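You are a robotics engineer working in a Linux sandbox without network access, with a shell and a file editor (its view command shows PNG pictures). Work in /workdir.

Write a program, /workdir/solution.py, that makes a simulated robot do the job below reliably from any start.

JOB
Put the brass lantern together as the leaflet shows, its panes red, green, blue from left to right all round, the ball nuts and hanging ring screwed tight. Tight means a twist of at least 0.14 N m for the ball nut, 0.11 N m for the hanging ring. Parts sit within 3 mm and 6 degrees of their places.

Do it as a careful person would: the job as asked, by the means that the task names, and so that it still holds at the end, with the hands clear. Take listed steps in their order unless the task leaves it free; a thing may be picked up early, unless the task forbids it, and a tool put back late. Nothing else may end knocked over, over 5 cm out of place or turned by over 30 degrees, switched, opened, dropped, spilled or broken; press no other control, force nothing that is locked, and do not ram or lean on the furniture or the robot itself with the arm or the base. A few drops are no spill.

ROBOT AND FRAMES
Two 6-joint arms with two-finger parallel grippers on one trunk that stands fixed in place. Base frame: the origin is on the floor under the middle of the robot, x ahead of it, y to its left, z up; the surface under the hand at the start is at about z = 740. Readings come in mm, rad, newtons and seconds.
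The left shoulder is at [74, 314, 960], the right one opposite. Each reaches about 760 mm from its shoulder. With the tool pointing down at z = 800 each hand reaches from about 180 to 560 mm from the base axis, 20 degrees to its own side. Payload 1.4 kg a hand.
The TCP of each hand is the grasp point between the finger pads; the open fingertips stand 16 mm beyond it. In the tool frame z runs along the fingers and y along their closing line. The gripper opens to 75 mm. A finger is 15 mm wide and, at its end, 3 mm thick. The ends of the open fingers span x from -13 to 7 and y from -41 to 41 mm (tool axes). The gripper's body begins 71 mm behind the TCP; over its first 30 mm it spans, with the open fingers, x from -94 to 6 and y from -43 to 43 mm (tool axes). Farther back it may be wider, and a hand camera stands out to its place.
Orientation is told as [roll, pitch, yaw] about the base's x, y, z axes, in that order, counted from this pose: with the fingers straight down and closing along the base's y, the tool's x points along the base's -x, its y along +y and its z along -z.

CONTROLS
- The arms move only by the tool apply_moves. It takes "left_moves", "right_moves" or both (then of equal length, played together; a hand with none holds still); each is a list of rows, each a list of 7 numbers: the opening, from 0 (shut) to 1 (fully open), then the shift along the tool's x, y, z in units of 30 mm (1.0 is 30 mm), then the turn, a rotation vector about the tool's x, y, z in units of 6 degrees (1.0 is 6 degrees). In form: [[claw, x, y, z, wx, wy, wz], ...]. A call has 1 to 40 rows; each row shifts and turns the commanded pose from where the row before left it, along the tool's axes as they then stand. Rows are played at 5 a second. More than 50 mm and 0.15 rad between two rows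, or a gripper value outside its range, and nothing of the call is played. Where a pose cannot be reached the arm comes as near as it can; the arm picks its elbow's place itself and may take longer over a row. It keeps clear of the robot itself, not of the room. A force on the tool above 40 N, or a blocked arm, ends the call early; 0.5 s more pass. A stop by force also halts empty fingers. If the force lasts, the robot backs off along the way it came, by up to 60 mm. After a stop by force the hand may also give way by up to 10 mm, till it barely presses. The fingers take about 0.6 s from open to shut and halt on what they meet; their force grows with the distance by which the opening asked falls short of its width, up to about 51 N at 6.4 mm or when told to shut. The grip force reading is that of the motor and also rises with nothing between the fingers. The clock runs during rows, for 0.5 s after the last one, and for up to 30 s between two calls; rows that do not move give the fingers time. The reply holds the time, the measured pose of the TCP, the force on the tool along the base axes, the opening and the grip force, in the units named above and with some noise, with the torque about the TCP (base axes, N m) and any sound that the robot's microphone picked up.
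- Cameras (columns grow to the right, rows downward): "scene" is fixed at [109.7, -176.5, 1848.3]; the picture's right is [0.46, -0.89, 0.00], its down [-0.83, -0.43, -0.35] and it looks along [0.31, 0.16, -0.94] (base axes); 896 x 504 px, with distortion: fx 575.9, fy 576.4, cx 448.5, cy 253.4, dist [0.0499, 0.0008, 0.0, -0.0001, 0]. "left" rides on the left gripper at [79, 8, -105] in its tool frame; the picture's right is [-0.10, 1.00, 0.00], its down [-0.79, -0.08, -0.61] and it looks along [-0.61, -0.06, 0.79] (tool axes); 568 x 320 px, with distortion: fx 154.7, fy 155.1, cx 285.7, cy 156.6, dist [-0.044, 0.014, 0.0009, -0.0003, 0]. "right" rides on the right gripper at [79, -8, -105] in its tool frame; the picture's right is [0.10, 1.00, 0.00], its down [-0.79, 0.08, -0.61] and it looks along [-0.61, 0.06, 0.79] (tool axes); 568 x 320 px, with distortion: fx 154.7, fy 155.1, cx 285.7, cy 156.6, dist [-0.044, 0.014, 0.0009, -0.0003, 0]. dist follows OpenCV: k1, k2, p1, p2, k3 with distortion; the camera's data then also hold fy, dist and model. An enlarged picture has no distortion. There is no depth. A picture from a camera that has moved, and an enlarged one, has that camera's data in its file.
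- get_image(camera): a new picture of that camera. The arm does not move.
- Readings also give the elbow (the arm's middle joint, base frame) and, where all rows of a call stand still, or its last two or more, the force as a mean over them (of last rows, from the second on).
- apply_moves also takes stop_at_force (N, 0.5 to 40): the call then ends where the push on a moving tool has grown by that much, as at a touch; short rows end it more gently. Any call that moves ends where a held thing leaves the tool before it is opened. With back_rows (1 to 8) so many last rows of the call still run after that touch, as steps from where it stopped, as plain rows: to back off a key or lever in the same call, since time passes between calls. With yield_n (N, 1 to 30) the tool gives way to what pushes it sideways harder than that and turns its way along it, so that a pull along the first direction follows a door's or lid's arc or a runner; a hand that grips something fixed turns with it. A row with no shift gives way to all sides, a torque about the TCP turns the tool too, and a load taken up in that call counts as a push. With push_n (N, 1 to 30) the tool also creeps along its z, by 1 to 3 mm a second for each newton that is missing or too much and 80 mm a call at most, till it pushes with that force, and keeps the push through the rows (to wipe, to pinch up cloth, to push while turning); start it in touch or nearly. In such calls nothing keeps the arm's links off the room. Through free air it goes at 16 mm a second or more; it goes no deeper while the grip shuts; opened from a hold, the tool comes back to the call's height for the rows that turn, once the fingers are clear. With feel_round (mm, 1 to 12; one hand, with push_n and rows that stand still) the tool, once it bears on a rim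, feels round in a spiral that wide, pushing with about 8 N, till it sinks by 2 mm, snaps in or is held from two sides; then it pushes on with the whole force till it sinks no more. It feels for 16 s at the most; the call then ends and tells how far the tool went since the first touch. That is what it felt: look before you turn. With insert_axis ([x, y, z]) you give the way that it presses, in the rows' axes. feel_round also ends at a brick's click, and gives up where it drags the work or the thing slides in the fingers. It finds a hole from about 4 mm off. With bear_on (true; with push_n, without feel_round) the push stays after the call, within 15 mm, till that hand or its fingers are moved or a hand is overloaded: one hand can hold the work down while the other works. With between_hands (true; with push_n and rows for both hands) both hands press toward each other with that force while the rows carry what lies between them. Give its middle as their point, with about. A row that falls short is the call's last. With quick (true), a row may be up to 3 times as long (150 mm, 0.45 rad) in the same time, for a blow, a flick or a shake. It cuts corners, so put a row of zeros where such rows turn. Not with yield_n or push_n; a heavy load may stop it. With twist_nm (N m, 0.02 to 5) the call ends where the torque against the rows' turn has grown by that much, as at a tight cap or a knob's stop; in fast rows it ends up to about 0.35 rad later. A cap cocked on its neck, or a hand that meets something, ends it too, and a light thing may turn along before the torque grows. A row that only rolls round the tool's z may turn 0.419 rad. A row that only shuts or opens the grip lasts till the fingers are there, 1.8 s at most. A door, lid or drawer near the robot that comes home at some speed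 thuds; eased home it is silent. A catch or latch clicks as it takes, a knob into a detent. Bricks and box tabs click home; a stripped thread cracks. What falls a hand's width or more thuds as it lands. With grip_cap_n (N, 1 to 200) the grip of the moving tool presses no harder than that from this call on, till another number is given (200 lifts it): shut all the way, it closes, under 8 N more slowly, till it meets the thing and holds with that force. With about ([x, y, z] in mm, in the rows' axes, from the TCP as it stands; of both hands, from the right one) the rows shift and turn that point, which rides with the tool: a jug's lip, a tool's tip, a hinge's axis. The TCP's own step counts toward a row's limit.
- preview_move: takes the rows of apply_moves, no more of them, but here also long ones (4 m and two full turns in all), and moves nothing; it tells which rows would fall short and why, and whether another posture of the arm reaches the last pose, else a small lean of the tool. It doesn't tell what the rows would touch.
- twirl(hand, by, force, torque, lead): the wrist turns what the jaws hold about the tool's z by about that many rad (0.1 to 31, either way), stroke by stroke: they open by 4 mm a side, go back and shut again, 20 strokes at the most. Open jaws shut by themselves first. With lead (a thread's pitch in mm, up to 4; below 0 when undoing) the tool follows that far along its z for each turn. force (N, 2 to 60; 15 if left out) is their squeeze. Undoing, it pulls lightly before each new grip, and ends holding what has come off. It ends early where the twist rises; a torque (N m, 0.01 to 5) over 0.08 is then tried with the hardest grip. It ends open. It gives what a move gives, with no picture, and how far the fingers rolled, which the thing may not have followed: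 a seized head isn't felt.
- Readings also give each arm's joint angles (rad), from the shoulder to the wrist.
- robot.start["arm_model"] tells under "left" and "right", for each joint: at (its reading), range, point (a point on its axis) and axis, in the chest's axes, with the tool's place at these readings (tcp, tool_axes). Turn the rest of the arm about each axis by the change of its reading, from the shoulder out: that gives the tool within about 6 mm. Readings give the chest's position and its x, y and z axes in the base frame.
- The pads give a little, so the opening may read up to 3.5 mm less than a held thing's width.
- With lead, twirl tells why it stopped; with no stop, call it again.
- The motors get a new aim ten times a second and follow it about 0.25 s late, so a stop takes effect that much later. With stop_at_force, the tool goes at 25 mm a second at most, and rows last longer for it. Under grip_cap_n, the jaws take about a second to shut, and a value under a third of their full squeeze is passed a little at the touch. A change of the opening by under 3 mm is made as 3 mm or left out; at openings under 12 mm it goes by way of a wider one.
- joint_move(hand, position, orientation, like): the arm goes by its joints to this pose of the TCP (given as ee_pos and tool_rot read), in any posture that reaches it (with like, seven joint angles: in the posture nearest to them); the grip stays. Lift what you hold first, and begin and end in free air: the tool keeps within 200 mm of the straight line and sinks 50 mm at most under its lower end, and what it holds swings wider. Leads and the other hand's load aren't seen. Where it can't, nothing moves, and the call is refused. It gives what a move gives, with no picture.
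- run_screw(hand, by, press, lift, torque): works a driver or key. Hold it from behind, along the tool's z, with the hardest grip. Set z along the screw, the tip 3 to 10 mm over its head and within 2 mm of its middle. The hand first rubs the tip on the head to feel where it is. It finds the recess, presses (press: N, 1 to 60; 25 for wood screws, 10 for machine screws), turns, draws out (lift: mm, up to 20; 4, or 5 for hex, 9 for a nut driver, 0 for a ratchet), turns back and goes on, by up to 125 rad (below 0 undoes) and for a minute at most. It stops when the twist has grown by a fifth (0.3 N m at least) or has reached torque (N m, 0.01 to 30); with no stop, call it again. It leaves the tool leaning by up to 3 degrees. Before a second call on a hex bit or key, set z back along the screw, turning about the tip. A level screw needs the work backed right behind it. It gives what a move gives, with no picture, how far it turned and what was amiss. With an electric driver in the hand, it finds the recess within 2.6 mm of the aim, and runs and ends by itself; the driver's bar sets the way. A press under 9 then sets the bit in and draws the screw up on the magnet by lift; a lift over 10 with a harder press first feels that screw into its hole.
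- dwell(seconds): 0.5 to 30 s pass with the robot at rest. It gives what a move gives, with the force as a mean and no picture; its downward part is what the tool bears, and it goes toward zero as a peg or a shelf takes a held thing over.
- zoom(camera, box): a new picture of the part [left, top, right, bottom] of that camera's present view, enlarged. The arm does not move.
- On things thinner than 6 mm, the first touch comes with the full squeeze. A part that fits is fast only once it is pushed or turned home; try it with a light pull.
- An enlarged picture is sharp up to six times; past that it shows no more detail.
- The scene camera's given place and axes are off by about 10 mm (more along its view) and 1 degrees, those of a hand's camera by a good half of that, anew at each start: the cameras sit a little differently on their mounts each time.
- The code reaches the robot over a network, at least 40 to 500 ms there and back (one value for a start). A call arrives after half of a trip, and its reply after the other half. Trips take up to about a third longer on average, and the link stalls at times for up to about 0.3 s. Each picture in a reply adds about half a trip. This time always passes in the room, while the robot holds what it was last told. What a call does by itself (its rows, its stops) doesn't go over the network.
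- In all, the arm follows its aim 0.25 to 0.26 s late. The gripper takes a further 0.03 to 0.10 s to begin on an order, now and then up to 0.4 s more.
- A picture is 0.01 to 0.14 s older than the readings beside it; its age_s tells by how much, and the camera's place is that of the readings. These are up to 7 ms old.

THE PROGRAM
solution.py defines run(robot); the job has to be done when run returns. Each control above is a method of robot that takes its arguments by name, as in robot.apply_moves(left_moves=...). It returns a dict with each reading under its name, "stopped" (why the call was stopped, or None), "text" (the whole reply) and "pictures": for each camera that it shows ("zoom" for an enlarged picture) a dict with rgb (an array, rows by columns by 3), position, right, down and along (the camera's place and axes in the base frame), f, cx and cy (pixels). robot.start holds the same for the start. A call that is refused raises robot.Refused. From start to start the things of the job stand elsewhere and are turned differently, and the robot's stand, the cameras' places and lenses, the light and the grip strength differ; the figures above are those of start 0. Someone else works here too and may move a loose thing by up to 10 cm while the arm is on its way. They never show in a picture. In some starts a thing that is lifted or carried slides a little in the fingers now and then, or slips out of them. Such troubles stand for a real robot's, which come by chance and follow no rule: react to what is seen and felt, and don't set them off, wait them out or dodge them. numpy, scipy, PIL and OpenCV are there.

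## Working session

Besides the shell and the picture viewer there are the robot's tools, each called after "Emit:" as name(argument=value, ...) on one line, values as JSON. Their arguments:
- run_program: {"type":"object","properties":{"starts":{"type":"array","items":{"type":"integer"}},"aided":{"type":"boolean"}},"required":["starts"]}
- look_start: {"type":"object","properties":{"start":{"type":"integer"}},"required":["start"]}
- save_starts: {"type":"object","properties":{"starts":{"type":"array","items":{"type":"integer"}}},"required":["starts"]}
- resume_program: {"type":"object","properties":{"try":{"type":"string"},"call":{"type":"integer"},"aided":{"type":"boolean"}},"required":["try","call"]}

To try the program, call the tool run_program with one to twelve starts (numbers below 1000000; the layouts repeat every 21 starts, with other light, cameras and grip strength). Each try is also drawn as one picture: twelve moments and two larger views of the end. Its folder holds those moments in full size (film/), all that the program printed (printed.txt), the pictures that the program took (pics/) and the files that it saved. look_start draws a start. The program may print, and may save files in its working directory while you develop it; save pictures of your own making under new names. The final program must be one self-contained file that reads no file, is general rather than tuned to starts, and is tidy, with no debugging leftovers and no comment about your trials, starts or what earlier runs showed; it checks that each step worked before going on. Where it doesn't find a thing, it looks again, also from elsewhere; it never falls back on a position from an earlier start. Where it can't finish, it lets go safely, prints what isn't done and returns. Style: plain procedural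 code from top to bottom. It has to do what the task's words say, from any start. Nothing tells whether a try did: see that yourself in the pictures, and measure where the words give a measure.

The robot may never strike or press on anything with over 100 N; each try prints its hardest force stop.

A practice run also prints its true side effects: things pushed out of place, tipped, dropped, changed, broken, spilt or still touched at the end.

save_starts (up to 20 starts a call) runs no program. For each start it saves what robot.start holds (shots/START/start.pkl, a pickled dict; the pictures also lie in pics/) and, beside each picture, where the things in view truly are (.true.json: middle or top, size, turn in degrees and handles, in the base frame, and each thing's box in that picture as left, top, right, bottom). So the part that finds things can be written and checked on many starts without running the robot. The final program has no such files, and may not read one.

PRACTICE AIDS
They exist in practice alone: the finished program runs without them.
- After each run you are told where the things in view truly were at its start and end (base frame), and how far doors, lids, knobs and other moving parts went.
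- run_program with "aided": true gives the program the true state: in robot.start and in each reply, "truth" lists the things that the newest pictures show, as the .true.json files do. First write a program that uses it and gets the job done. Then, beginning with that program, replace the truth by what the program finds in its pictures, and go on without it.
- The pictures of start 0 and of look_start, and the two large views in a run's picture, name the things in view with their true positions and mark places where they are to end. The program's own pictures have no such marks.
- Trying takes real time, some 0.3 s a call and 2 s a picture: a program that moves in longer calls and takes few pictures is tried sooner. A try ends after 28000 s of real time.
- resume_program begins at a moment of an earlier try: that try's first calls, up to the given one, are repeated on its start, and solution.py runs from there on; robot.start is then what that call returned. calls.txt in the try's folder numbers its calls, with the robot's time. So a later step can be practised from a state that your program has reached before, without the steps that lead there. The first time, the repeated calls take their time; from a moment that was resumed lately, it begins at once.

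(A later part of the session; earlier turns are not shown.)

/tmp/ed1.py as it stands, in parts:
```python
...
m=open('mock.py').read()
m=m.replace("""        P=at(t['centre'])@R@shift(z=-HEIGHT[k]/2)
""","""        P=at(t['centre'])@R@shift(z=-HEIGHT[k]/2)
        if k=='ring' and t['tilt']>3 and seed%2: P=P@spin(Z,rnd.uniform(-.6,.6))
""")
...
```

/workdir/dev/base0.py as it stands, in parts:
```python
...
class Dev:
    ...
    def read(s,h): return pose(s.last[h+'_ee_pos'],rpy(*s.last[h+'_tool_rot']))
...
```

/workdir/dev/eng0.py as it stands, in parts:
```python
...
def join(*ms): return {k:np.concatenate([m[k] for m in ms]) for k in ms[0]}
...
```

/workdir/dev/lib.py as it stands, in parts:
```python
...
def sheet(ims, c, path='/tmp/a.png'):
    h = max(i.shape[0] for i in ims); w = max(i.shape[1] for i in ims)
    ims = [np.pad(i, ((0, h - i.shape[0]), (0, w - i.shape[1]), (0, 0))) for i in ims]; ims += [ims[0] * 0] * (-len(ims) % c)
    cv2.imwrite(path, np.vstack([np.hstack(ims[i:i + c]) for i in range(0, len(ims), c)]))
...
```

Emit:
run_program(starts=[161,162,163,164,165,166,167,168,169,170,171,172])

```text
start 161: the program ran to its end; ended at 1688 s after 927 calls; force stops 0; side effects: none; picture: runs/034_start161/film.png
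truly, at the start (base frame, mm): lantern frame middle [530.0, -70.0, 818.0], turned -90.0 degrees; lantern pane middle [455.0, 260.0, 803.0], turned -90.0 degrees; lantern pane middle [455.0, 175.0, 803.0], turned -90.0 degrees; lantern pane middle [535.0, 260.0, 803.0], turned -90.0 degrees; lantern pane middle [455.0, 90.0, 803.0], turned -90.0 degrees; lantern pane middle [535.0, 175.0, 803.0], turned -90.0 degrees; lantern pane middle [535.0, 90.0, 803.0], turned -90.0 degrees; candle cup middle [554.0, -337.0, 760.0], turned -36.0 degrees; lantern candle middle [532.0, -216.0, 780.0], turned -91.0 degrees; crown plate middle [483.0, -483.0, 760.0], turned -91.0 degrees; lantern dome middle [460.0, -314.0, 795.0], turned 82.0 degrees; ball nut middle [397.0, 336.0, 750.0], turned 179.0 degrees; ball nut middle [450.0, 385.0, 762.0], turned -90.0 degrees; ball nut middle [606.0, 363.0, 751.0], turned 11.0 degrees; hanging ring middle [567.0, 425.0, 749.0], turned -69.0 degrees; lantern parts board middle [485.0, -375.0, 748.0], turned -91.0 degrees
truly, at the end (base frame, mm): lantern frame middle [292.0, 103.0, 818.0], turned -88.0 degrees; lantern pane middle [347.0, 105.0, 823.0], turned -87.0 degrees; lantern pane middle [318.0, 151.0, 823.0], turned -28.0 degrees; lantern pane middle [322.0, 55.0, 823.0], turned 32.0 degrees; lantern pane middle [237.0, 100.0, 823.0], turned -88.0 degrees; lantern pane middle [267.0, 55.0, 823.0], turned -28.0 degrees; lantern pane middle [264.0, 149.0, 823.0], turned 32.0 degrees; candle cup middle [293.0, 104.0, 780.0], turned 56.0 degrees; lantern candle middle [292.0, 104.0, 804.0], turned -73.0 degrees; crown plate middle [293.0, 102.0, 884.0], turned 32.0 degrees; lantern dome middle [293.0, 102.0, 928.0], turned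 -150.0 degrees; ball nut middle [346.0, 136.0, 902.0], turned -67.0 degrees; ball nut middle [236.0, 132.0, 902.0], turned -103.0 degrees; ball nut middle [294.0, 39.0, 902.0], turned 19.0 degrees; hanging ring middle [293.0, 102.0, 993.0], turned -150.0 degrees; lantern parts board middle [485.0, -375.0, 748.0], turned -91.0 degrees
truly, parts that move: water pump slides from 0 (shut) to 24 (open) mm: -0 at the start, -0 to -0 on the way, -0 at the end
The lantern is put together.

start 162: the program ran to its end; ended at 1493 s after 847 calls; force stops 0; side effects: none; picture: runs/034_start162/film.png
truly, at the start (base frame, mm): lantern frame middle [530.0, -70.0, 818.0], turned -90.0 degrees; lantern pane middle [455.0, 260.0, 803.0], turned -90.0 degrees; lantern pane middle [455.0, 175.0, 803.0], turned -90.0 degrees; lantern pane middle [535.0, 260.0, 803.0], turned -90.0 degrees; lantern pane middle [455.0, 90.0, 803.0], turned -90.0 degrees; lantern pane middle [535.0, 175.0, 803.0], turned -90.0 degrees; lantern pane middle [535.0, 90.0, 803.0], turned -90.0 degrees; candle cup middle [427.0, -192.0, 760.0], turned 68.0 degrees; lantern candle middle [538.0, -220.0, 780.0], turned -90.0 degrees; crown plate middle [495.0, -488.0, 760.0], turned -90.0 degrees; lantern dome middle [495.0, -327.0, 795.0], turned -60.0 degrees; ball nut middle [450.0, 330.0, 762.0], turned -90.0 degrees; ball nut middle [450.0, 385.0, 762.0], turned -90.0 degrees; ball nut middle [546.0, 320.0, 759.0], turned 155.0 degrees; hanging ring middle [534.0, 410.0, 752.0], turned -172.0 degrees; lantern parts board middle [495.0, -380.0, 748.0], turned -90.0 degrees
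truly, at the end (base frame, mm): lantern frame middle [283.0, 103.0, 818.0], turned -96.0 degrees; lantern pane middle [338.0, 97.0, 823.0], turned -96.0 degrees; lantern pane middle [316.0, 147.0, 823.0], turned -36.0 degrees; lantern pane middle [305.0, 53.0, 823.0], turned 24.0 degrees; lantern pane middle [229.0, 109.0, 823.0], turned -96.0 degrees; lantern pane middle [251.0, 59.0, 823.0], turned -36.0 degrees; lantern pane middle [261.0, 154.0, 823.0], turned 24.0 degrees; candle cup middle [283.0, 104.0, 780.0], turned 156.0 degrees; lantern candle middle [284.0, 104.0, 804.0], turned -115.0 degrees; crown plate middle [284.0, 103.0, 884.0], turned 24.0 degrees; lantern dome middle [284.0, 103.0, 928.0], turned 81.0 degrees; ball nut middle [341.0, 129.0, 902.0], turned -72.0 degrees; ball nut middle [232.0, 141.0, 902.0], turned -106.0 degrees; ball nut middle [276.0, 40.0, 902.0], turned -96.0 degrees; hanging ring middle [284.0, 103.0, 993.0], turned -158.0 degrees; lantern parts board middle [495.0, -380.0, 748.0], turned -90.0 degrees
truly, parts that move: water pump slides from 0 (shut) to 24 (open) mm: -0 at the start, -0 to -0 on the way, -0 at the end
The lantern is put together.

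start 163: the program ran to its end; ended at 1432 s after 869 calls; force stops 0; side effects: none; picture: runs/034_start163/film.png
truly, at the start (base frame, mm): lantern frame middle [530.0, -20.0, 818.0], turned -90.0 degrees; lantern pane middle [455.0, 310.0, 803.0], turned -90.0 degrees; lantern pane middle [455.0, 225.0, 803.0], turned -90.0 degrees; lantern pane middle [535.0, 310.0, 803.0], turned -90.0 degrees; lantern pane middle [455.0, 140.0, 803.0], turned -90.0 degrees; lantern pane middle [535.0, 225.0, 803.0], turned -90.0 degrees; lantern pane middle [535.0, 140.0, 803.0], turned -90.0 degrees; candle cup middle [467.0, -174.0, 760.0], turned -93.0 degrees; lantern candle middle [538.0, -170.0, 780.0], turned -90.0 degrees; crown plate middle [495.0, -438.0, 760.0], turned -90.0 degrees; lantern dome middle [519.0, -281.0, 795.0], turned -48.0 degrees; ball nut middle [471.0, 389.0, 759.0], turned -171.0 degrees; ball nut middle [466.0, 457.0, 759.0], turned -18.0 degrees; ball nut middle [525.0, 380.0, 762.0], turned -90.0 degrees; hanging ring middle [563.0, 420.0, 754.0], turned -78.0 degrees; lantern parts board middle [495.0, -330.0, 748.0], turned -90.0 degrees
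truly, at the end (base frame, mm): lantern frame middle [287.0, 101.0, 818.0], turned -84.0 degrees; lantern pane middle [310.0, 151.0, 823.0], turned -24.0 degrees; lantern pane middle [319.0, 56.0, 823.0], turned 35.0 degrees; lantern pane middle [232.0, 96.0, 823.0], turned -84.0 degrees; lantern pane middle [264.0, 51.0, 823.0], turned -24.0 degrees; lantern pane middle [256.0, 145.0, 823.0], turned 35.0 degrees; candle cup middle [287.0, 101.0, 780.0], turned 7.0 degrees; lantern candle middle [286.0, 101.0, 804.0], turned -82.0 degrees; crown plate middle [287.0, 100.0, 884.0], turned -84.0 degrees; lantern dome middle [287.0, 100.0, 928.0], turned -27.0 degrees; ball nut middle [339.0, 138.0, 902.0], turned -167.0 degrees; ball nut middle [229.0, 127.0, 902.0], turned -93.0 degrees; ball nut middle [293.0, 38.0, 902.0], turned -133.0 degrees; hanging ring middle [287.0, 100.0, 993.0], turned -161.0 degrees; lantern parts board middle [495.0, -331.0, 748.0], turned -90.0 degrees; pane rack board middle [495.0, 280.0, 754.0], turned -90.0 degrees
truly, parts that move: water pump slides from 0 (shut) to 24 (open) mm: -0 at the start, -0 to -0 on the way, -0 at the end
The lantern is put together.

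start 164: the program ran to its end; ended at 1848 s after 892 calls; force stops 0; side effects: none; picture: runs/034_start164/film.png
truly, at the start (base frame, mm): lantern frame middle [530.0, -20.0, 818.0], turned -90.0 degrees; lantern pane middle [455.0, 310.0, 803.0], turned -90.0 degrees; lantern pane middle [455.0, 225.0, 803.0], turned -90.0 degrees; lantern pane middle [535.0, 310.0, 803.0], turned -90.0 degrees; lantern pane middle [455.0, 140.0, 803.0], turned -90.0 degrees; lantern pane middle [535.0, 225.0, 803.0], turned -90.0 degrees; lantern pane middle [535.0, 140.0, 803.0], turned -90.0 degrees; candle cup middle [436.0, -152.0, 760.0], turned 70.0 degrees; lantern candle middle [549.0, -166.0, 780.0], turned -90.0 degrees; crown plate middle [505.0, -434.0, 760.0], turned -90.0 degrees; lantern dome middle [505.0, -273.0, 795.0], turned -60.0 degrees; ball nut middle [450.0, 380.0, 762.0], turned -90.0 degrees; ball nut middle [499.0, 393.0, 759.0], turned -128.0 degrees; ball nut middle [558.0, 371.0, 759.0], turned 149.0 degrees; hanging ring middle [546.0, 470.0, 749.0], turned 91.0 degrees; lantern parts board middle [505.0, -326.0, 748.0], turned -90.0 degrees
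truly, at the end (base frame, mm): lantern frame middle [276.0, 98.0, 818.0], turned -86.0 degrees; lantern pane middle [301.0, 148.0, 823.0], turned -26.0 degrees; lantern pane middle [307.0, 52.0, 823.0], turned -146.0 degrees; lantern pane middle [222.0, 94.0, 823.0], turned -86.0 degrees; lantern pane middle [252.0, 49.0, 823.0], turned -26.0 degrees; lantern pane middle [246.0, 144.0, 823.0], turned 33.0 degrees; candle cup middle [277.0, 98.0, 780.0], turned 165.0 degrees; lantern candle middle [276.0, 98.0, 804.0], turned -28.0 degrees; crown plate middle [277.0, 98.0, 884.0], turned 34.0 degrees; lantern dome middle [277.0, 98.0, 928.0], turned -29.0 degrees; ball nut middle [329.0, 133.0, 902.0], turned -138.0 degrees; ball nut middle [219.0, 126.0, 902.0], turned -131.0 degrees; ball nut middle [281.0, 35.0, 902.0], turned -90.0 degrees; hanging ring middle [277.0, 98.0, 993.0], turned -163.0 degrees; lantern parts board middle [505.0, -326.0, 748.0], turned -90.0 degrees; pane rack board middle [495.0, 279.0, 754.0], turned -90.0 degrees
truly, parts that move: water pump slides from 0 (shut) to 24 (open) mm: -0 at the start, -0 to -0 on the way, -0 at the end
The lantern is put together.

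start 165: the program ran to its end; ended at 1416 s after 830 calls; force stops 0; side effects: none; picture: runs/034_start165/film.png
truly, at the start (base frame, mm): lantern frame middle [530.0, 30.0, 818.0], turned -90.0 degrees; lantern pane middle [455.0, 360.0, 803.0], turned -90.0 degrees; lantern pane middle [455.0, 275.0, 803.0], turned -90.0 degrees; lantern pane middle [535.0, 360.0, 803.0], turned -90.0 degrees; lantern pane middle [455.0, 190.0, 803.0], turned -90.0 degrees; lantern pane middle [535.0, 275.0, 803.0], turned -90.0 degrees; lantern pane middle [535.0, 190.0, 803.0], turned -90.0 degrees; candle cup middle [439.0, -107.0, 760.0], turned 156.0 degrees; lantern candle middle [538.0, -120.0, 780.0], turned -90.0 degrees; crown plate middle [495.0, -388.0, 760.0], turned -90.0 degrees; lantern dome middle [495.0, -227.0, 795.0], turned -60.0 degrees; ball nut middle [450.0, 430.0, 762.0], turned -90.0 degrees; ball nut middle [412.0, 486.0, 754.0], turned -165.0 degrees; ball nut middle [525.0, 430.0, 762.0], turned -90.0 degrees; hanging ring middle [541.0, 466.0, 756.0], turned -5.0 degrees; lantern parts board middle [495.0, -280.0, 748.0], turned -90.0 degrees
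truly, at the end (base frame, mm): lantern frame middle [278.0, 103.0, 818.0], turned -85.0 degrees; lantern pane middle [333.0, 108.0, 823.0], turned -85.0 degrees; lantern pane middle [302.0, 153.0, 823.0], turned -25.0 degrees; lantern pane middle [310.0, 57.0, 823.0], turned -145.0 degrees; lantern pane middle [223.0, 98.0, 823.0], turned 95.0 degrees; lantern pane middle [256.0, 53.0, 823.0], turned -25.0 degrees; candle cup middle [279.0, 103.0, 780.0], turned -96.0 degrees; lantern candle middle [279.0, 102.0, 804.0], turned -27.0 degrees; crown plate middle [279.0, 103.0, 884.0], turned 35.0 degrees; lantern dome middle [279.0, 103.0, 928.0], turned -28.0 degrees; ball nut middle [221.0, 130.0, 902.0], turned -119.0 degrees; ball nut middle [330.0, 139.0, 902.0], turned -94.0 degrees; ball nut middle [284.0, 39.0, 902.0], turned -105.0 degrees; hanging ring middle [279.0, 103.0, 993.0], turned -162.0 degrees; pane rack board middle [495.0, 330.0, 754.0], turned -90.0 degrees; lantern parts board middle [495.0, -280.0, 748.0], turned -90.0 degrees
The lantern is put together.

start 166: the program ran to its end; ended at 1670 s after 851 calls; force stops 0; side effects: none; picture: runs/034_start166/film.png
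truly, at the start (base frame, mm): lantern frame middle [530.0, -120.0, 818.0], turned -90.0 degrees; lantern pane middle [455.0, 210.0, 803.0], turned -90.0 degrees; lantern pane middle [455.0, 125.0, 803.0], turned -90.0 degrees; lantern pane middle [535.0, 210.0, 803.0], turned -90.0 degrees; lantern pane middle [455.0, 40.0, 803.0], turned -90.0 degrees; lantern pane middle [535.0, 125.0, 803.0], turned -90.0 degrees; lantern pane middle [535.0, 40.0, 803.0], turned -90.0 degrees; candle cup middle [453.0, -274.0, 760.0], turned -92.0 degrees; lantern candle middle [529.0, -303.0, 780.0], turned 71.0 degrees; crown plate middle [488.0, -543.0, 760.0], turned -92.0 degrees; lantern dome middle [438.0, -367.0, 795.0], turned -84.0 degrees; ball nut middle [409.0, 317.0, 754.0], turned 133.0 degrees; ball nut middle [393.0, 341.0, 751.0], turned -166.0 degrees; ball nut middle [469.0, 284.0, 759.0], turned -157.0 degrees; hanging ring middle [525.0, 335.0, 774.0], turned -90.0 degrees; pane rack board middle [495.0, 180.0, 754.0], turned -90.0 degrees
truly, at the end (base frame, mm): lantern frame middle [286.0, 94.0, 818.0], turned -85.0 degrees; lantern pane middle [341.0, 98.0, 823.0], turned -85.0 degrees; lantern pane middle [310.0, 143.0, 823.0], turned -25.0 degrees; lantern pane middle [318.0, 48.0, 823.0], turned 35.0 degrees; lantern pane middle [232.0, 89.0, 823.0], turned -85.0 degrees; lantern pane middle [263.0, 44.0, 823.0], turned -26.0 degrees; lantern pane middle [255.0, 139.0, 823.0], turned 34.0 degrees; candle cup middle [286.0, 94.0, 780.0], turned 7.0 degrees; lantern candle middle [286.0, 93.0, 804.0], turned -161.0 degrees; crown plate middle [287.0, 94.0, 884.0], turned 34.0 degrees; lantern dome middle [287.0, 94.0, 928.0], turned -88.0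 degrees; ball nut middle [229.0, 121.0, 902.0], turned -132.0 degrees; ball nut middle [339.0, 130.0, 902.0], turned 130.0 degrees; ball nut middle [292.0, 31.0, 902.0], turned -178.0 degrees; hanging ring middle [287.0, 94.0, 993.0], turned 18.0 degrees; lantern parts board middle [491.0, -435.0, 748.0], turned -92.0 degrees
truly, parts that move: water pump slides from 0 (shut) to 24 (open) mm: -0 at the start, -0 to -0 on the way, -0 at the end
The lantern is put together.

start 167: the program ran to its end; ended at 1567 s after 867 calls; force stops 0; side effects: none; picture: runs/034_start167/film.png
truly, at the start (base frame, mm): lantern frame middle [530.0, -20.0, 818.0], turned -90.0 degrees; lantern pane middle [455.0, 310.0, 803.0], turned -90.0 degrees; lantern pane middle [455.0, 225.0, 803.0], turned -90.0 degrees; lantern pane middle [535.0, 310.0, 803.0], turned -90.0 degrees; lantern pane middle [455.0, 140.0, 803.0], turned -90.0 degrees; lantern pane middle [535.0, 225.0, 803.0], turned -90.0 degrees; lantern pane middle [535.0, 140.0, 803.0], turned -90.0 degrees; candle cup middle [452.0, -170.0, 760.0], turned -90.0 degrees; lantern candle middle [568.0, -166.0, 780.0], turned 156.0 degrees; crown plate middle [495.0, -438.0, 760.0], turned -90.0 degrees; lantern dome middle [495.0, -277.0, 795.0], turned -60.0 degrees; ball nut middle [431.0, 379.0, 759.0], turned -68.0 degrees; ball nut middle [450.0, 435.0, 762.0], turned -90.0 degrees; ball nut middle [633.0, 347.0, 750.0], turned 173.0 degrees; hanging ring middle [530.0, 407.0, 756.0], turned -102.0 degrees; lantern parts board middle [495.0, -330.0, 748.0], turned -90.0 degrees
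truly, at the end (base frame, mm): lantern frame middle [288.0, 101.0, 818.0], turned -92.0 degrees; lantern pane middle [318.0, 148.0, 823.0], turned -32.0 degrees; lantern pane middle [314.0, 52.0, 823.0], turned -152.0 degrees; lantern pane middle [234.0, 103.0, 823.0], turned -92.0 degrees; lantern pane middle [259.0, 54.0, 823.0], turned -32.0 degrees; lantern pane middle [263.0, 150.0, 823.0], turned 28.0 degrees; candle cup middle [289.0, 102.0, 780.0], turned 5.0 degrees; lantern candle middle [288.0, 102.0, 804.0], turned -143.0 degrees; crown plate middle [288.0, 101.0, 884.0], turned 28.0 degrees; lantern dome middle [288.0, 101.0, 928.0], turned 85.0 degrees; ball nut middle [345.0, 131.0, 902.0], turned 106.0 degrees; ball nut middle [235.0, 135.0, 902.0], turned -112.0 degrees; ball nut middle [286.0, 38.0, 902.0], turned -105.0 degrees; hanging ring middle [288.0, 101.0, 993.0], turned -154.0 degrees; lantern parts board middle [495.0, -330.0, 748.0], turned -90.0 degrees; pane rack board middle [495.0, 280.0, 754.0], turned -90.0 degrees
truly, parts that move: water pump slides from 0 (shut) to 24 (open) mm: -0 at the start, -0 to -0 on the way, -0 at the end
The lantern is put together.

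start 168: the program ran to its end; ended at 1782 s after 992 calls; force stops 0; side effects: none; picture: runs/034_start168/film.png
truly, at the start (base frame, mm): lantern frame middle [530.0, 30.0, 818.0], turned -90.0 degrees; lantern pane middle [455.0, 360.0, 803.0], turned -90.0 degrees; lantern pane middle [455.0, 275.0, 803.0], turned -90.0 degrees; lantern pane middle [535.0, 360.0, 803.0], turned -90.0 degrees; lantern pane middle [455.0, 190.0, 803.0], turned -90.0 degrees; lantern pane middle [535.0, 275.0, 803.0], turned -90.0 degrees; lantern pane middle [535.0, 190.0, 803.0], turned -90.0 degrees; candle cup middle [476.0, -120.0, 760.0], turned -22.0 degrees; lantern candle middle [538.0, -120.0, 780.0], turned -90.0 degrees; crown plate middle [495.0, -388.0, 760.0], turned -90.0 degrees; lantern dome middle [495.0, -227.0, 795.0], turned -60.0 degrees; ball nut middle [450.0, 430.0, 762.0], turned -90.0 degrees; ball nut middle [364.0, 485.0, 750.0], turned -14.0 degrees; ball nut middle [538.0, 467.0, 759.0], turned 164.0 degrees; hanging ring middle [545.0, 516.0, 751.0], turned 66.0 degrees; lantern parts board middle [495.0, -280.0, 748.0], turned -90.0 degrees
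truly, at the end (base frame, mm): lantern frame middle [280.0, 99.0, 818.0], turned -82.0 degrees; lantern pane middle [334.0, 106.0, 823.0], turned -82.0 degrees; lantern pane middle [313.0, 54.0, 823.0], turned -142.0 degrees; lantern pane middle [225.0, 92.0, 823.0], turned 98.0 degrees; lantern pane middle [259.0, 48.0, 823.0], turned -22.0 degrees; candle cup middle [280.0, 99.0, 780.0], turned 79.0 degrees; lantern candle middle [279.0, 99.0, 804.0], turned -20.0 degrees; crown plate middle [279.0, 99.0, 884.0], turned 38.0 degrees; lantern dome middle [279.0, 99.0, 928.0], turned 35.0 degrees; ball nut middle [330.0, 138.0, 902.0], turned -105.0 degrees; ball nut middle [288.0, 36.0, 902.0], turned -80.0 degrees; ball nut middle [221.0, 123.0, 902.0], turned -141.0 degrees; hanging ring middle [279.0, 99.0, 993.0], turned -157.0 degrees; pane rack board middle [495.0, 330.0, 754.0], turned -90.0 degrees; lantern parts board middle [495.0, -280.0, 748.0], turned -90.0 degrees
truly, parts that move: water pump slides from 0 (shut) to 24 (open) mm: -0 at the start, -0 to -0 on the way, -0 at the end
The lantern is put together.

start 169: the program ran to its end; ended at 1645 s after 911 calls; force stops 0; side effects: none; picture: runs/034_start169/film.png
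truly, at the start (base frame, mm): lantern frame middle [530.0, 30.0, 818.0], turned -90.0 degrees; lantern pane middle [455.0, 360.0, 803.0], turned -90.0 degrees; lantern pane middle [455.0, 275.0, 803.0], turned -90.0 degrees; lantern pane middle [535.0, 360.0, 803.0], turned -90.0 degrees; lantern pane middle [455.0, 190.0, 803.0], turned -90.0 degrees; lantern pane middle [535.0, 275.0, 803.0], turned -90.0 degrees; lantern pane middle [535.0, 190.0, 803.0], turned -90.0 degrees; candle cup middle [452.0, -120.0, 760.0], turned -90.0 degrees; lantern candle middle [538.0, -120.0, 780.0], turned -90.0 degrees; crown plate middle [495.0, -388.0, 760.0], turned -90.0 degrees; lantern dome middle [403.0, -223.0, 794.0], turned -132.0 degrees; ball nut middle [450.0, 430.0, 762.0], turned -90.0 degrees; ball nut middle [470.0, 472.0, 759.0], turned -121.0 degrees; ball nut middle [575.0, 407.0, 759.0], turned -56.0 degrees; hanging ring middle [582.0, 463.0, 751.0], turned -16.0 degrees; lantern parts board middle [495.0, -280.0, 748.0], turned -90.0 degrees
truly, at the end (base frame, mm): lantern frame middle [287.0, 103.0, 818.0], turned -93.0 degrees; lantern pane middle [316.0, 149.0, 823.0], turned -32.0 degrees; lantern pane middle [312.0, 54.0, 823.0], turned -153.0 degrees; lantern pane middle [232.0, 105.0, 823.0], turned -93.0 degrees; lantern pane middle [257.0, 57.0, 823.0], turned -33.0 degrees; lantern pane middle [262.0, 152.0, 823.0], turned 26.0 degrees; candle cup middle [286.0, 103.0, 780.0], turned 3.0 degrees; lantern candle middle [287.0, 103.0, 804.0], turned -96.0 degrees; crown plate middle [287.0, 103.0, 884.0], turned 27.0 degrees; lantern dome middle [287.0, 103.0, 928.0], turned -156.0 degrees; ball nut middle [343.0, 131.0, 902.0], turned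 -106.0 degrees; ball nut middle [234.0, 137.0, 902.0], turned -115.0 degrees; ball nut middle [283.0, 39.0, 902.0], turned -121.0 degrees; hanging ring middle [287.0, 103.0, 993.0], turned -155.0 degrees; pane rack board middle [495.0, 330.0, 754.0], turned -90.0 degrees; lantern parts board middle [495.0, -280.0, 748.0], turned -90.0 degrees
The lantern is put together.

start 170: the program ran to its end; ended at 1650 s after 888 calls; force stops 0; side effects: none; picture: runs/034_start170/film.png
truly, at the start (base frame, mm): lantern frame middle [530.0, -70.0, 818.0], turned -90.0 degrees; lantern pane middle [455.0, 260.0, 803.0], turned -90.0 degrees; lantern pane middle [455.0, 175.0, 803.0], turned -90.0 degrees; lantern pane middle [535.0, 260.0, 803.0], turned -90.0 degrees; lantern pane middle [455.0, 90.0, 803.0], turned -90.0 degrees; lantern pane middle [535.0, 175.0, 803.0], turned -90.0 degrees; lantern pane middle [535.0, 90.0, 803.0], turned -90.0 degrees; candle cup middle [454.0, -217.0, 760.0], turned -89.0 degrees; lantern candle middle [540.0, -215.0, 780.0], turned -89.0 degrees; crown plate middle [502.0, -484.0, 760.0], turned -89.0 degrees; lantern dome middle [499.0, -323.0, 795.0], turned -59.0 degrees; ball nut middle [468.0, 341.0, 759.0], turned -87.0 degrees; ball nut middle [423.0, 367.0, 759.0], turned -90.0 degrees; ball nut middle [602.0, 335.0, 751.0], turned 26.0 degrees; hanging ring middle [569.0, 378.0, 755.0], turned 145.0 degrees; lantern parts board middle [500.0, -376.0, 748.0], turned -89.0 degrees
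truly, at the end (base frame, mm): lantern frame middle [285.0, 98.0, 818.0], turned -81.0 degrees; lantern pane middle [304.0, 149.0, 823.0], turned -21.0 degrees; lantern pane middle [320.0, 55.0, 823.0], turned 39.0 degrees; lantern pane middle [231.0, 89.0, 823.0], turned -81.0 degrees; lantern pane middle [266.0, 46.0, 823.0], turned -21.0 degrees; lantern pane middle [250.0, 140.0, 823.0], turned 39.0 degrees; candle cup middle [285.0, 98.0, 780.0], turned 14.0 degrees; lantern candle middle [285.0, 98.0, 804.0], turned -112.0 degrees; crown plate middle [285.0, 99.0, 884.0], turned 39.0 degrees; lantern dome middle [285.0, 99.0, 928.0], turned -23.0 degrees; ball nut middle [226.0, 121.0, 902.0], turned -161.0 degrees; ball nut middle [334.0, 138.0, 902.0], turned -100.0 degrees; ball nut middle [295.0, 35.0, 902.0], turned 42.0 degrees; hanging ring middle [285.0, 99.0, 993.0], turned -157.0 degrees; lantern parts board middle [499.0, -376.0, 748.0], turned -89.0 degrees; pane rack board middle [496.0, 230.0, 754.0], turned -90.0 degrees
truly, parts that move: water pump slides from 0 (shut) to 24 (open) mm: -0 at the start, -0 to -0 on the way, -0 at the end
The lantern is put together.

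start 171: the program ran to its end; ended at 1581 s after 896 calls; force stops 0; side effects: none; picture: runs/034_start171/film.png
truly, at the start (base frame, mm): lantern frame middle [530.0, -20.0, 818.0], turned -90.0 degrees; lantern pane middle [455.0, 310.0, 803.0], turned -90.0 degrees; lantern pane middle [455.0, 225.0, 803.0], turned -90.0 degrees; lantern pane middle [535.0, 310.0, 803.0], turned -90.0 degrees; lantern pane middle [455.0, 140.0, 803.0], turned -90.0 degrees; lantern pane middle [535.0, 225.0, 803.0], turned -90.0 degrees; lantern pane middle [535.0, 140.0, 803.0], turned -90.0 degrees; candle cup middle [405.0, -144.0, 758.0], turned 36.0 degrees; lantern candle middle [538.0, -170.0, 780.0], turned -90.0 degrees; crown plate middle [495.0, -438.0, 760.0], turned -90.0 degrees; lantern dome middle [434.0, -246.0, 795.0], turned -6.0 degrees; ball nut middle [424.0, 388.0, 759.0], turned -68.0 degrees; ball nut middle [484.0, 431.0, 759.0], turned -136.0 degrees; ball nut middle [541.0, 380.0, 759.0], turned 137.0 degrees; hanging ring middle [554.0, 462.0, 753.0], turned -146.0 degrees; lantern parts board middle [495.0, -330.0, 748.0], turned -90.0 degrees
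truly, at the end (base frame, mm): lantern frame middle [289.0, 102.0, 818.0], turned -86.0 degrees; lantern pane middle [320.0, 55.0, 823.0], turned -146.0 degrees; lantern pane middle [234.0, 98.0, 823.0], turned -86.0 degrees; lantern pane middle [265.0, 52.0, 823.0], turned -26.0 degrees; lantern pane middle [259.0, 147.0, 823.0], turned 33.0 degrees; candle cup middle [290.0, 102.0, 780.0], turned 128.0 degrees; lantern candle middle [290.0, 102.0, 804.0], turned -101.0 degrees; crown plate middle [290.0, 102.0, 884.0], turned 34.0 degrees; lantern dome middle [290.0, 102.0, 928.0], turned 32.0 degrees; ball nut middle [342.0, 137.0, 902.0], turned -86.0 degrees; ball nut middle [232.0, 129.0, 902.0], turned -121.0 degrees; ball nut middle [294.0, 38.0, 902.0], turned -138.0 degrees; hanging ring middle [290.0, 102.0, 993.0], turned -162.0 degrees; lantern parts board middle [495.0, -330.0, 748.0], turned -90.0 degrees; pane rack board middle [495.0, 280.0, 754.0], turned -90.0 degrees
truly, parts that move: water pump slides from 0 (shut) to 24 (open) mm: -0 at the start, -0 to -0 on the way, -0 at the end
The lantern is put together.

start 172: the program ran to its end; ended at 1614 s after 910 calls; force stops 0; side effects: none; picture: runs/034_start172/film.png
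truly, at the start (base frame, mm): lantern frame middle [530.0, -20.0, 818.0], turned -90.0 degrees; lantern pane middle [455.0, 310.0, 803.0], turned -90.0 degrees; lantern pane middle [455.0, 225.0, 803.0], turned -90.0 degrees; lantern pane middle [535.0, 310.0, 803.0], turned -90.0 degrees; lantern pane middle [455.0, 140.0, 803.0], turned -90.0 degrees; lantern pane middle [535.0, 225.0, 803.0], turned -90.0 degrees; lantern pane middle [535.0, 140.0, 803.0], turned -90.0 degrees; candle cup middle [436.0, -176.0, 760.0], turned -4.0 degrees; lantern candle middle [533.0, -172.0, 780.0], turned -88.0 degrees; crown plate middle [500.0, -441.0, 760.0], turned -88.0 degrees; lantern dome middle [494.0, -280.0, 795.0], turned -58.0 degrees; ball nut middle [480.0, 386.0, 759.0], turned -174.0 degrees; ball nut middle [409.0, 415.0, 754.0], turned -153.0 degrees; ball nut middle [580.0, 360.0, 754.0], turned 5.0 degrees; hanging ring middle [509.0, 435.0, 756.0], turned -9.0 degrees; lantern parts board middle [496.0, -333.0, 748.0], turned -88.0 degrees
truly, at the end (base frame, mm): lantern frame middle [289.0, 101.0, 818.0], turned -93.0 degrees; lantern pane middle [320.0, 147.0, 823.0], turned -33.0 degrees; lantern pane middle [315.0, 52.0, 823.0], turned -154.0 degrees; lantern pane middle [234.0, 104.0, 823.0], turned -93.0 degrees; lantern pane middle [260.0, 56.0, 823.0], turned -33.0 degrees; lantern pane middle [266.0, 151.0, 823.0], turned 26.0 degrees; candle cup middle [290.0, 101.0, 780.0], turned 88.0 degrees; lantern candle middle [290.0, 102.0, 804.0], turned -138.0 degrees; crown plate middle [290.0, 101.0, 884.0], turned 27.0 degrees; lantern dome middle [290.0, 101.0, 928.0], turned 24.0 degrees; ball nut middle [236.0, 136.0, 902.0], turned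 -2.0 degrees; ball nut middle [346.0, 130.0, 902.0], turned -111.0 degrees; ball nut middle [286.0, 38.0, 902.0], turned -164.0 degrees; hanging ring middle [290.0, 101.0, 993.0], turned -156.0 degrees; lantern parts board middle [496.0, -333.0, 748.0], turned -88.0 degrees; pane rack board middle [495.0, 280.0, 754.0], turned -90.0 degrees
truly, parts that move: water pump slides from 0 (shut) to 24 (open) mm: -0 at the start, -0 to -0 on the way, -0 at the end
The lantern is put together.
```

```bash
cd /workdir/dev; cat > t62.py <<'E'
import glob, re, cv2, numpy as np
from lib import sheet
ims = []
for d in sorted(glob.glob('../runs/034_start*')):
    s = ''.join({'zoom': 'z', 'dwell': 'D'}.get(l.split()[3], '.') for l in open(d + '/calls.txt'))
    P = sorted(glob.glob(d + '/pics/*_zoom.png'), key=lambda f: int(f.split('/')[-1].split('_')[0]))
    checks = [m.start() for m in re.finditer(r'zz\.{1,3}z\.z', s)]
    k = s[:checks[7]].count('z'); im = cv2.imread(P[k])
    im = cv2.resize((255 * (im / 255.) ** .55).astype(np.uint8), None, fx=.75, fy=.75, interpolation=cv2.INTER_AREA); cv2.putText(im, d[-3:], (5, 20), 0, .6, (0, 255, 255), 2); ims.append(im)
    # picks per part: single pictures between two groups of paired ones
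    gaps = [g for g in re.split(r'zz', s)[1:] if 'z' in g]
    print(d[-3:], 'dwells', [i + 1 for i, c in enumerate(s) if c == 'D'], 'single pictures per pick', [g.count('z') for g in gaps])
sheet(ims, 3)
E
rm -f /tmp/a.png; python3 t62.py
```

```text
161 dwells [765, 798] single pictures per pick [3, 3, 3, 3, 3, 3, 3, 3, 6, 3, 6, 3, 26]
162 dwells [] single pictures per pick [3, 3, 3, 3, 3, 3, 3, 3, 3, 3, 6, 3, 9]
163 dwells [] single pictures per pick [3, 3, 3, 3, 3, 3, 3, 3, 6, 6, 3, 3, 6]
164 dwells [] single pictures per pick [3, 3, 3, 3, 3, 3, 3, 3, 3, 6, 9, 3, 12]
165 dwells [] single pictures per pick [3, 3, 3, 3, 3, 3, 3, 3, 6, 3, 10, 3, 6]
166 dwells [] single pictures per pick [3, 3, 3, 3, 3, 3, 3, 3, 6, 6, 6, 3, 3]
167 dwells [] single pictures per pick [3, 3, 3, 3, 3, 3, 3, 3, 6, 3, 6, 3, 6]
168 dwells [865] single pictures per pick [3, 3, 3, 3, 3, 3, 3, 3, 3, 6, 22, 3, 22]
169 dwells [] single pictures per pick [3, 3, 3, 3, 3, 3, 3, 3, 3, 6, 9, 3, 9]
170 dwells [] single pictures per pick [3, 3, 3, 3, 3, 3, 3, 3, 6, 6, 6, 3, 9]
171 dwells [] single pictures per pick [3, 3, 3, 3, 3, 3, 3, 3, 6, 6, 6, 3, 6]
172 dwells [545] single pictures per pick [3, 3, 3, 3, 3, 3, 3, 3, 6, 16, 6, 3, 6]
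```

View /tmp/a.png

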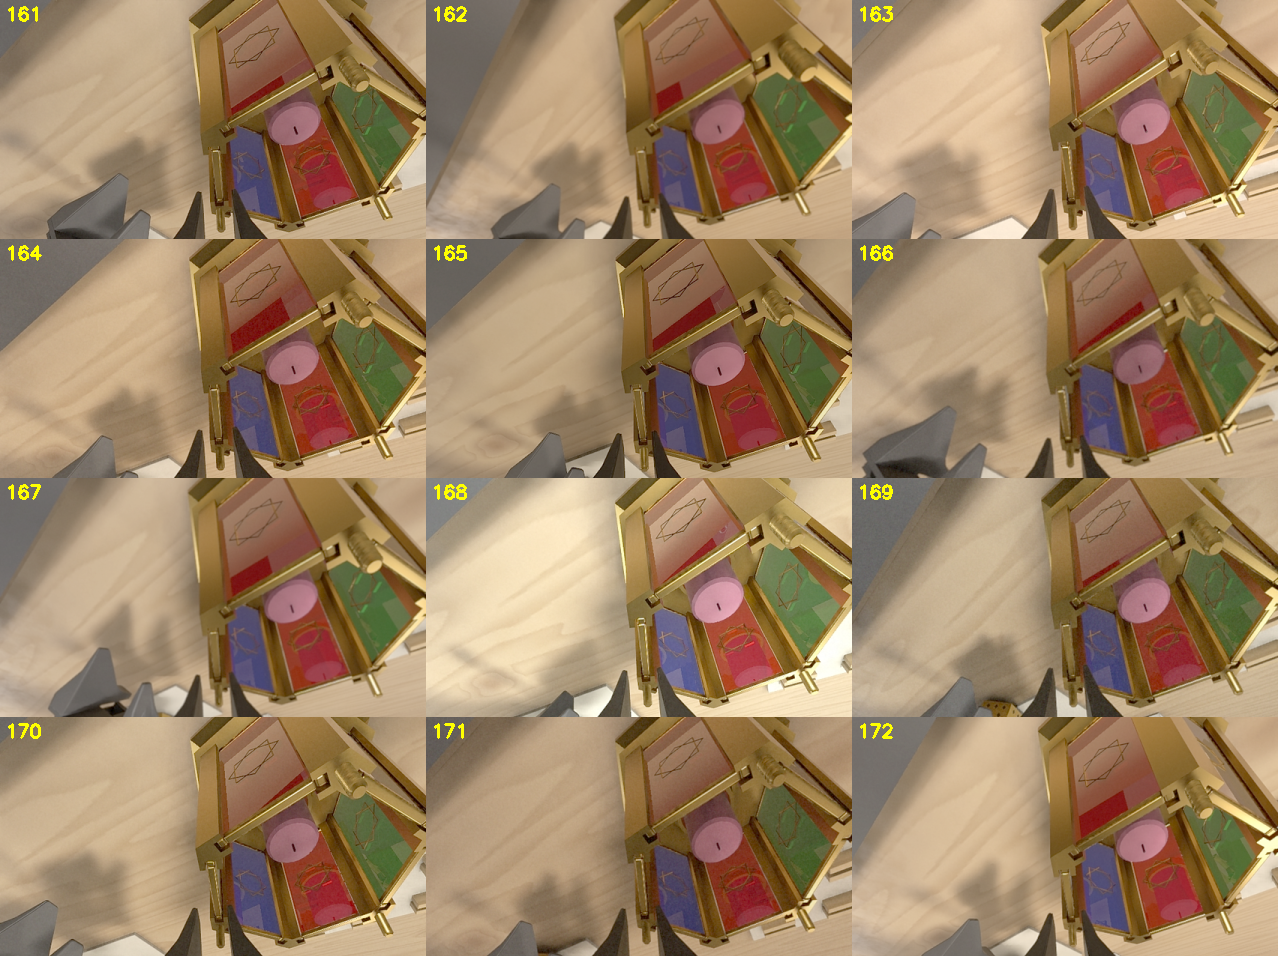

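```bash
cd /workdir && md5sum solution.py && wc -l solution.py && python3 -c "import ast;ast.parse(open('solution.py').read());print('parses')" && grep -nE "open\(|pickle|truth|imwrite|np\.load|np\.save" solution.py | head
```

```text
76bbcdc406b36902b008b07e3683346e  solution.py
1969 solution.py
parses
```

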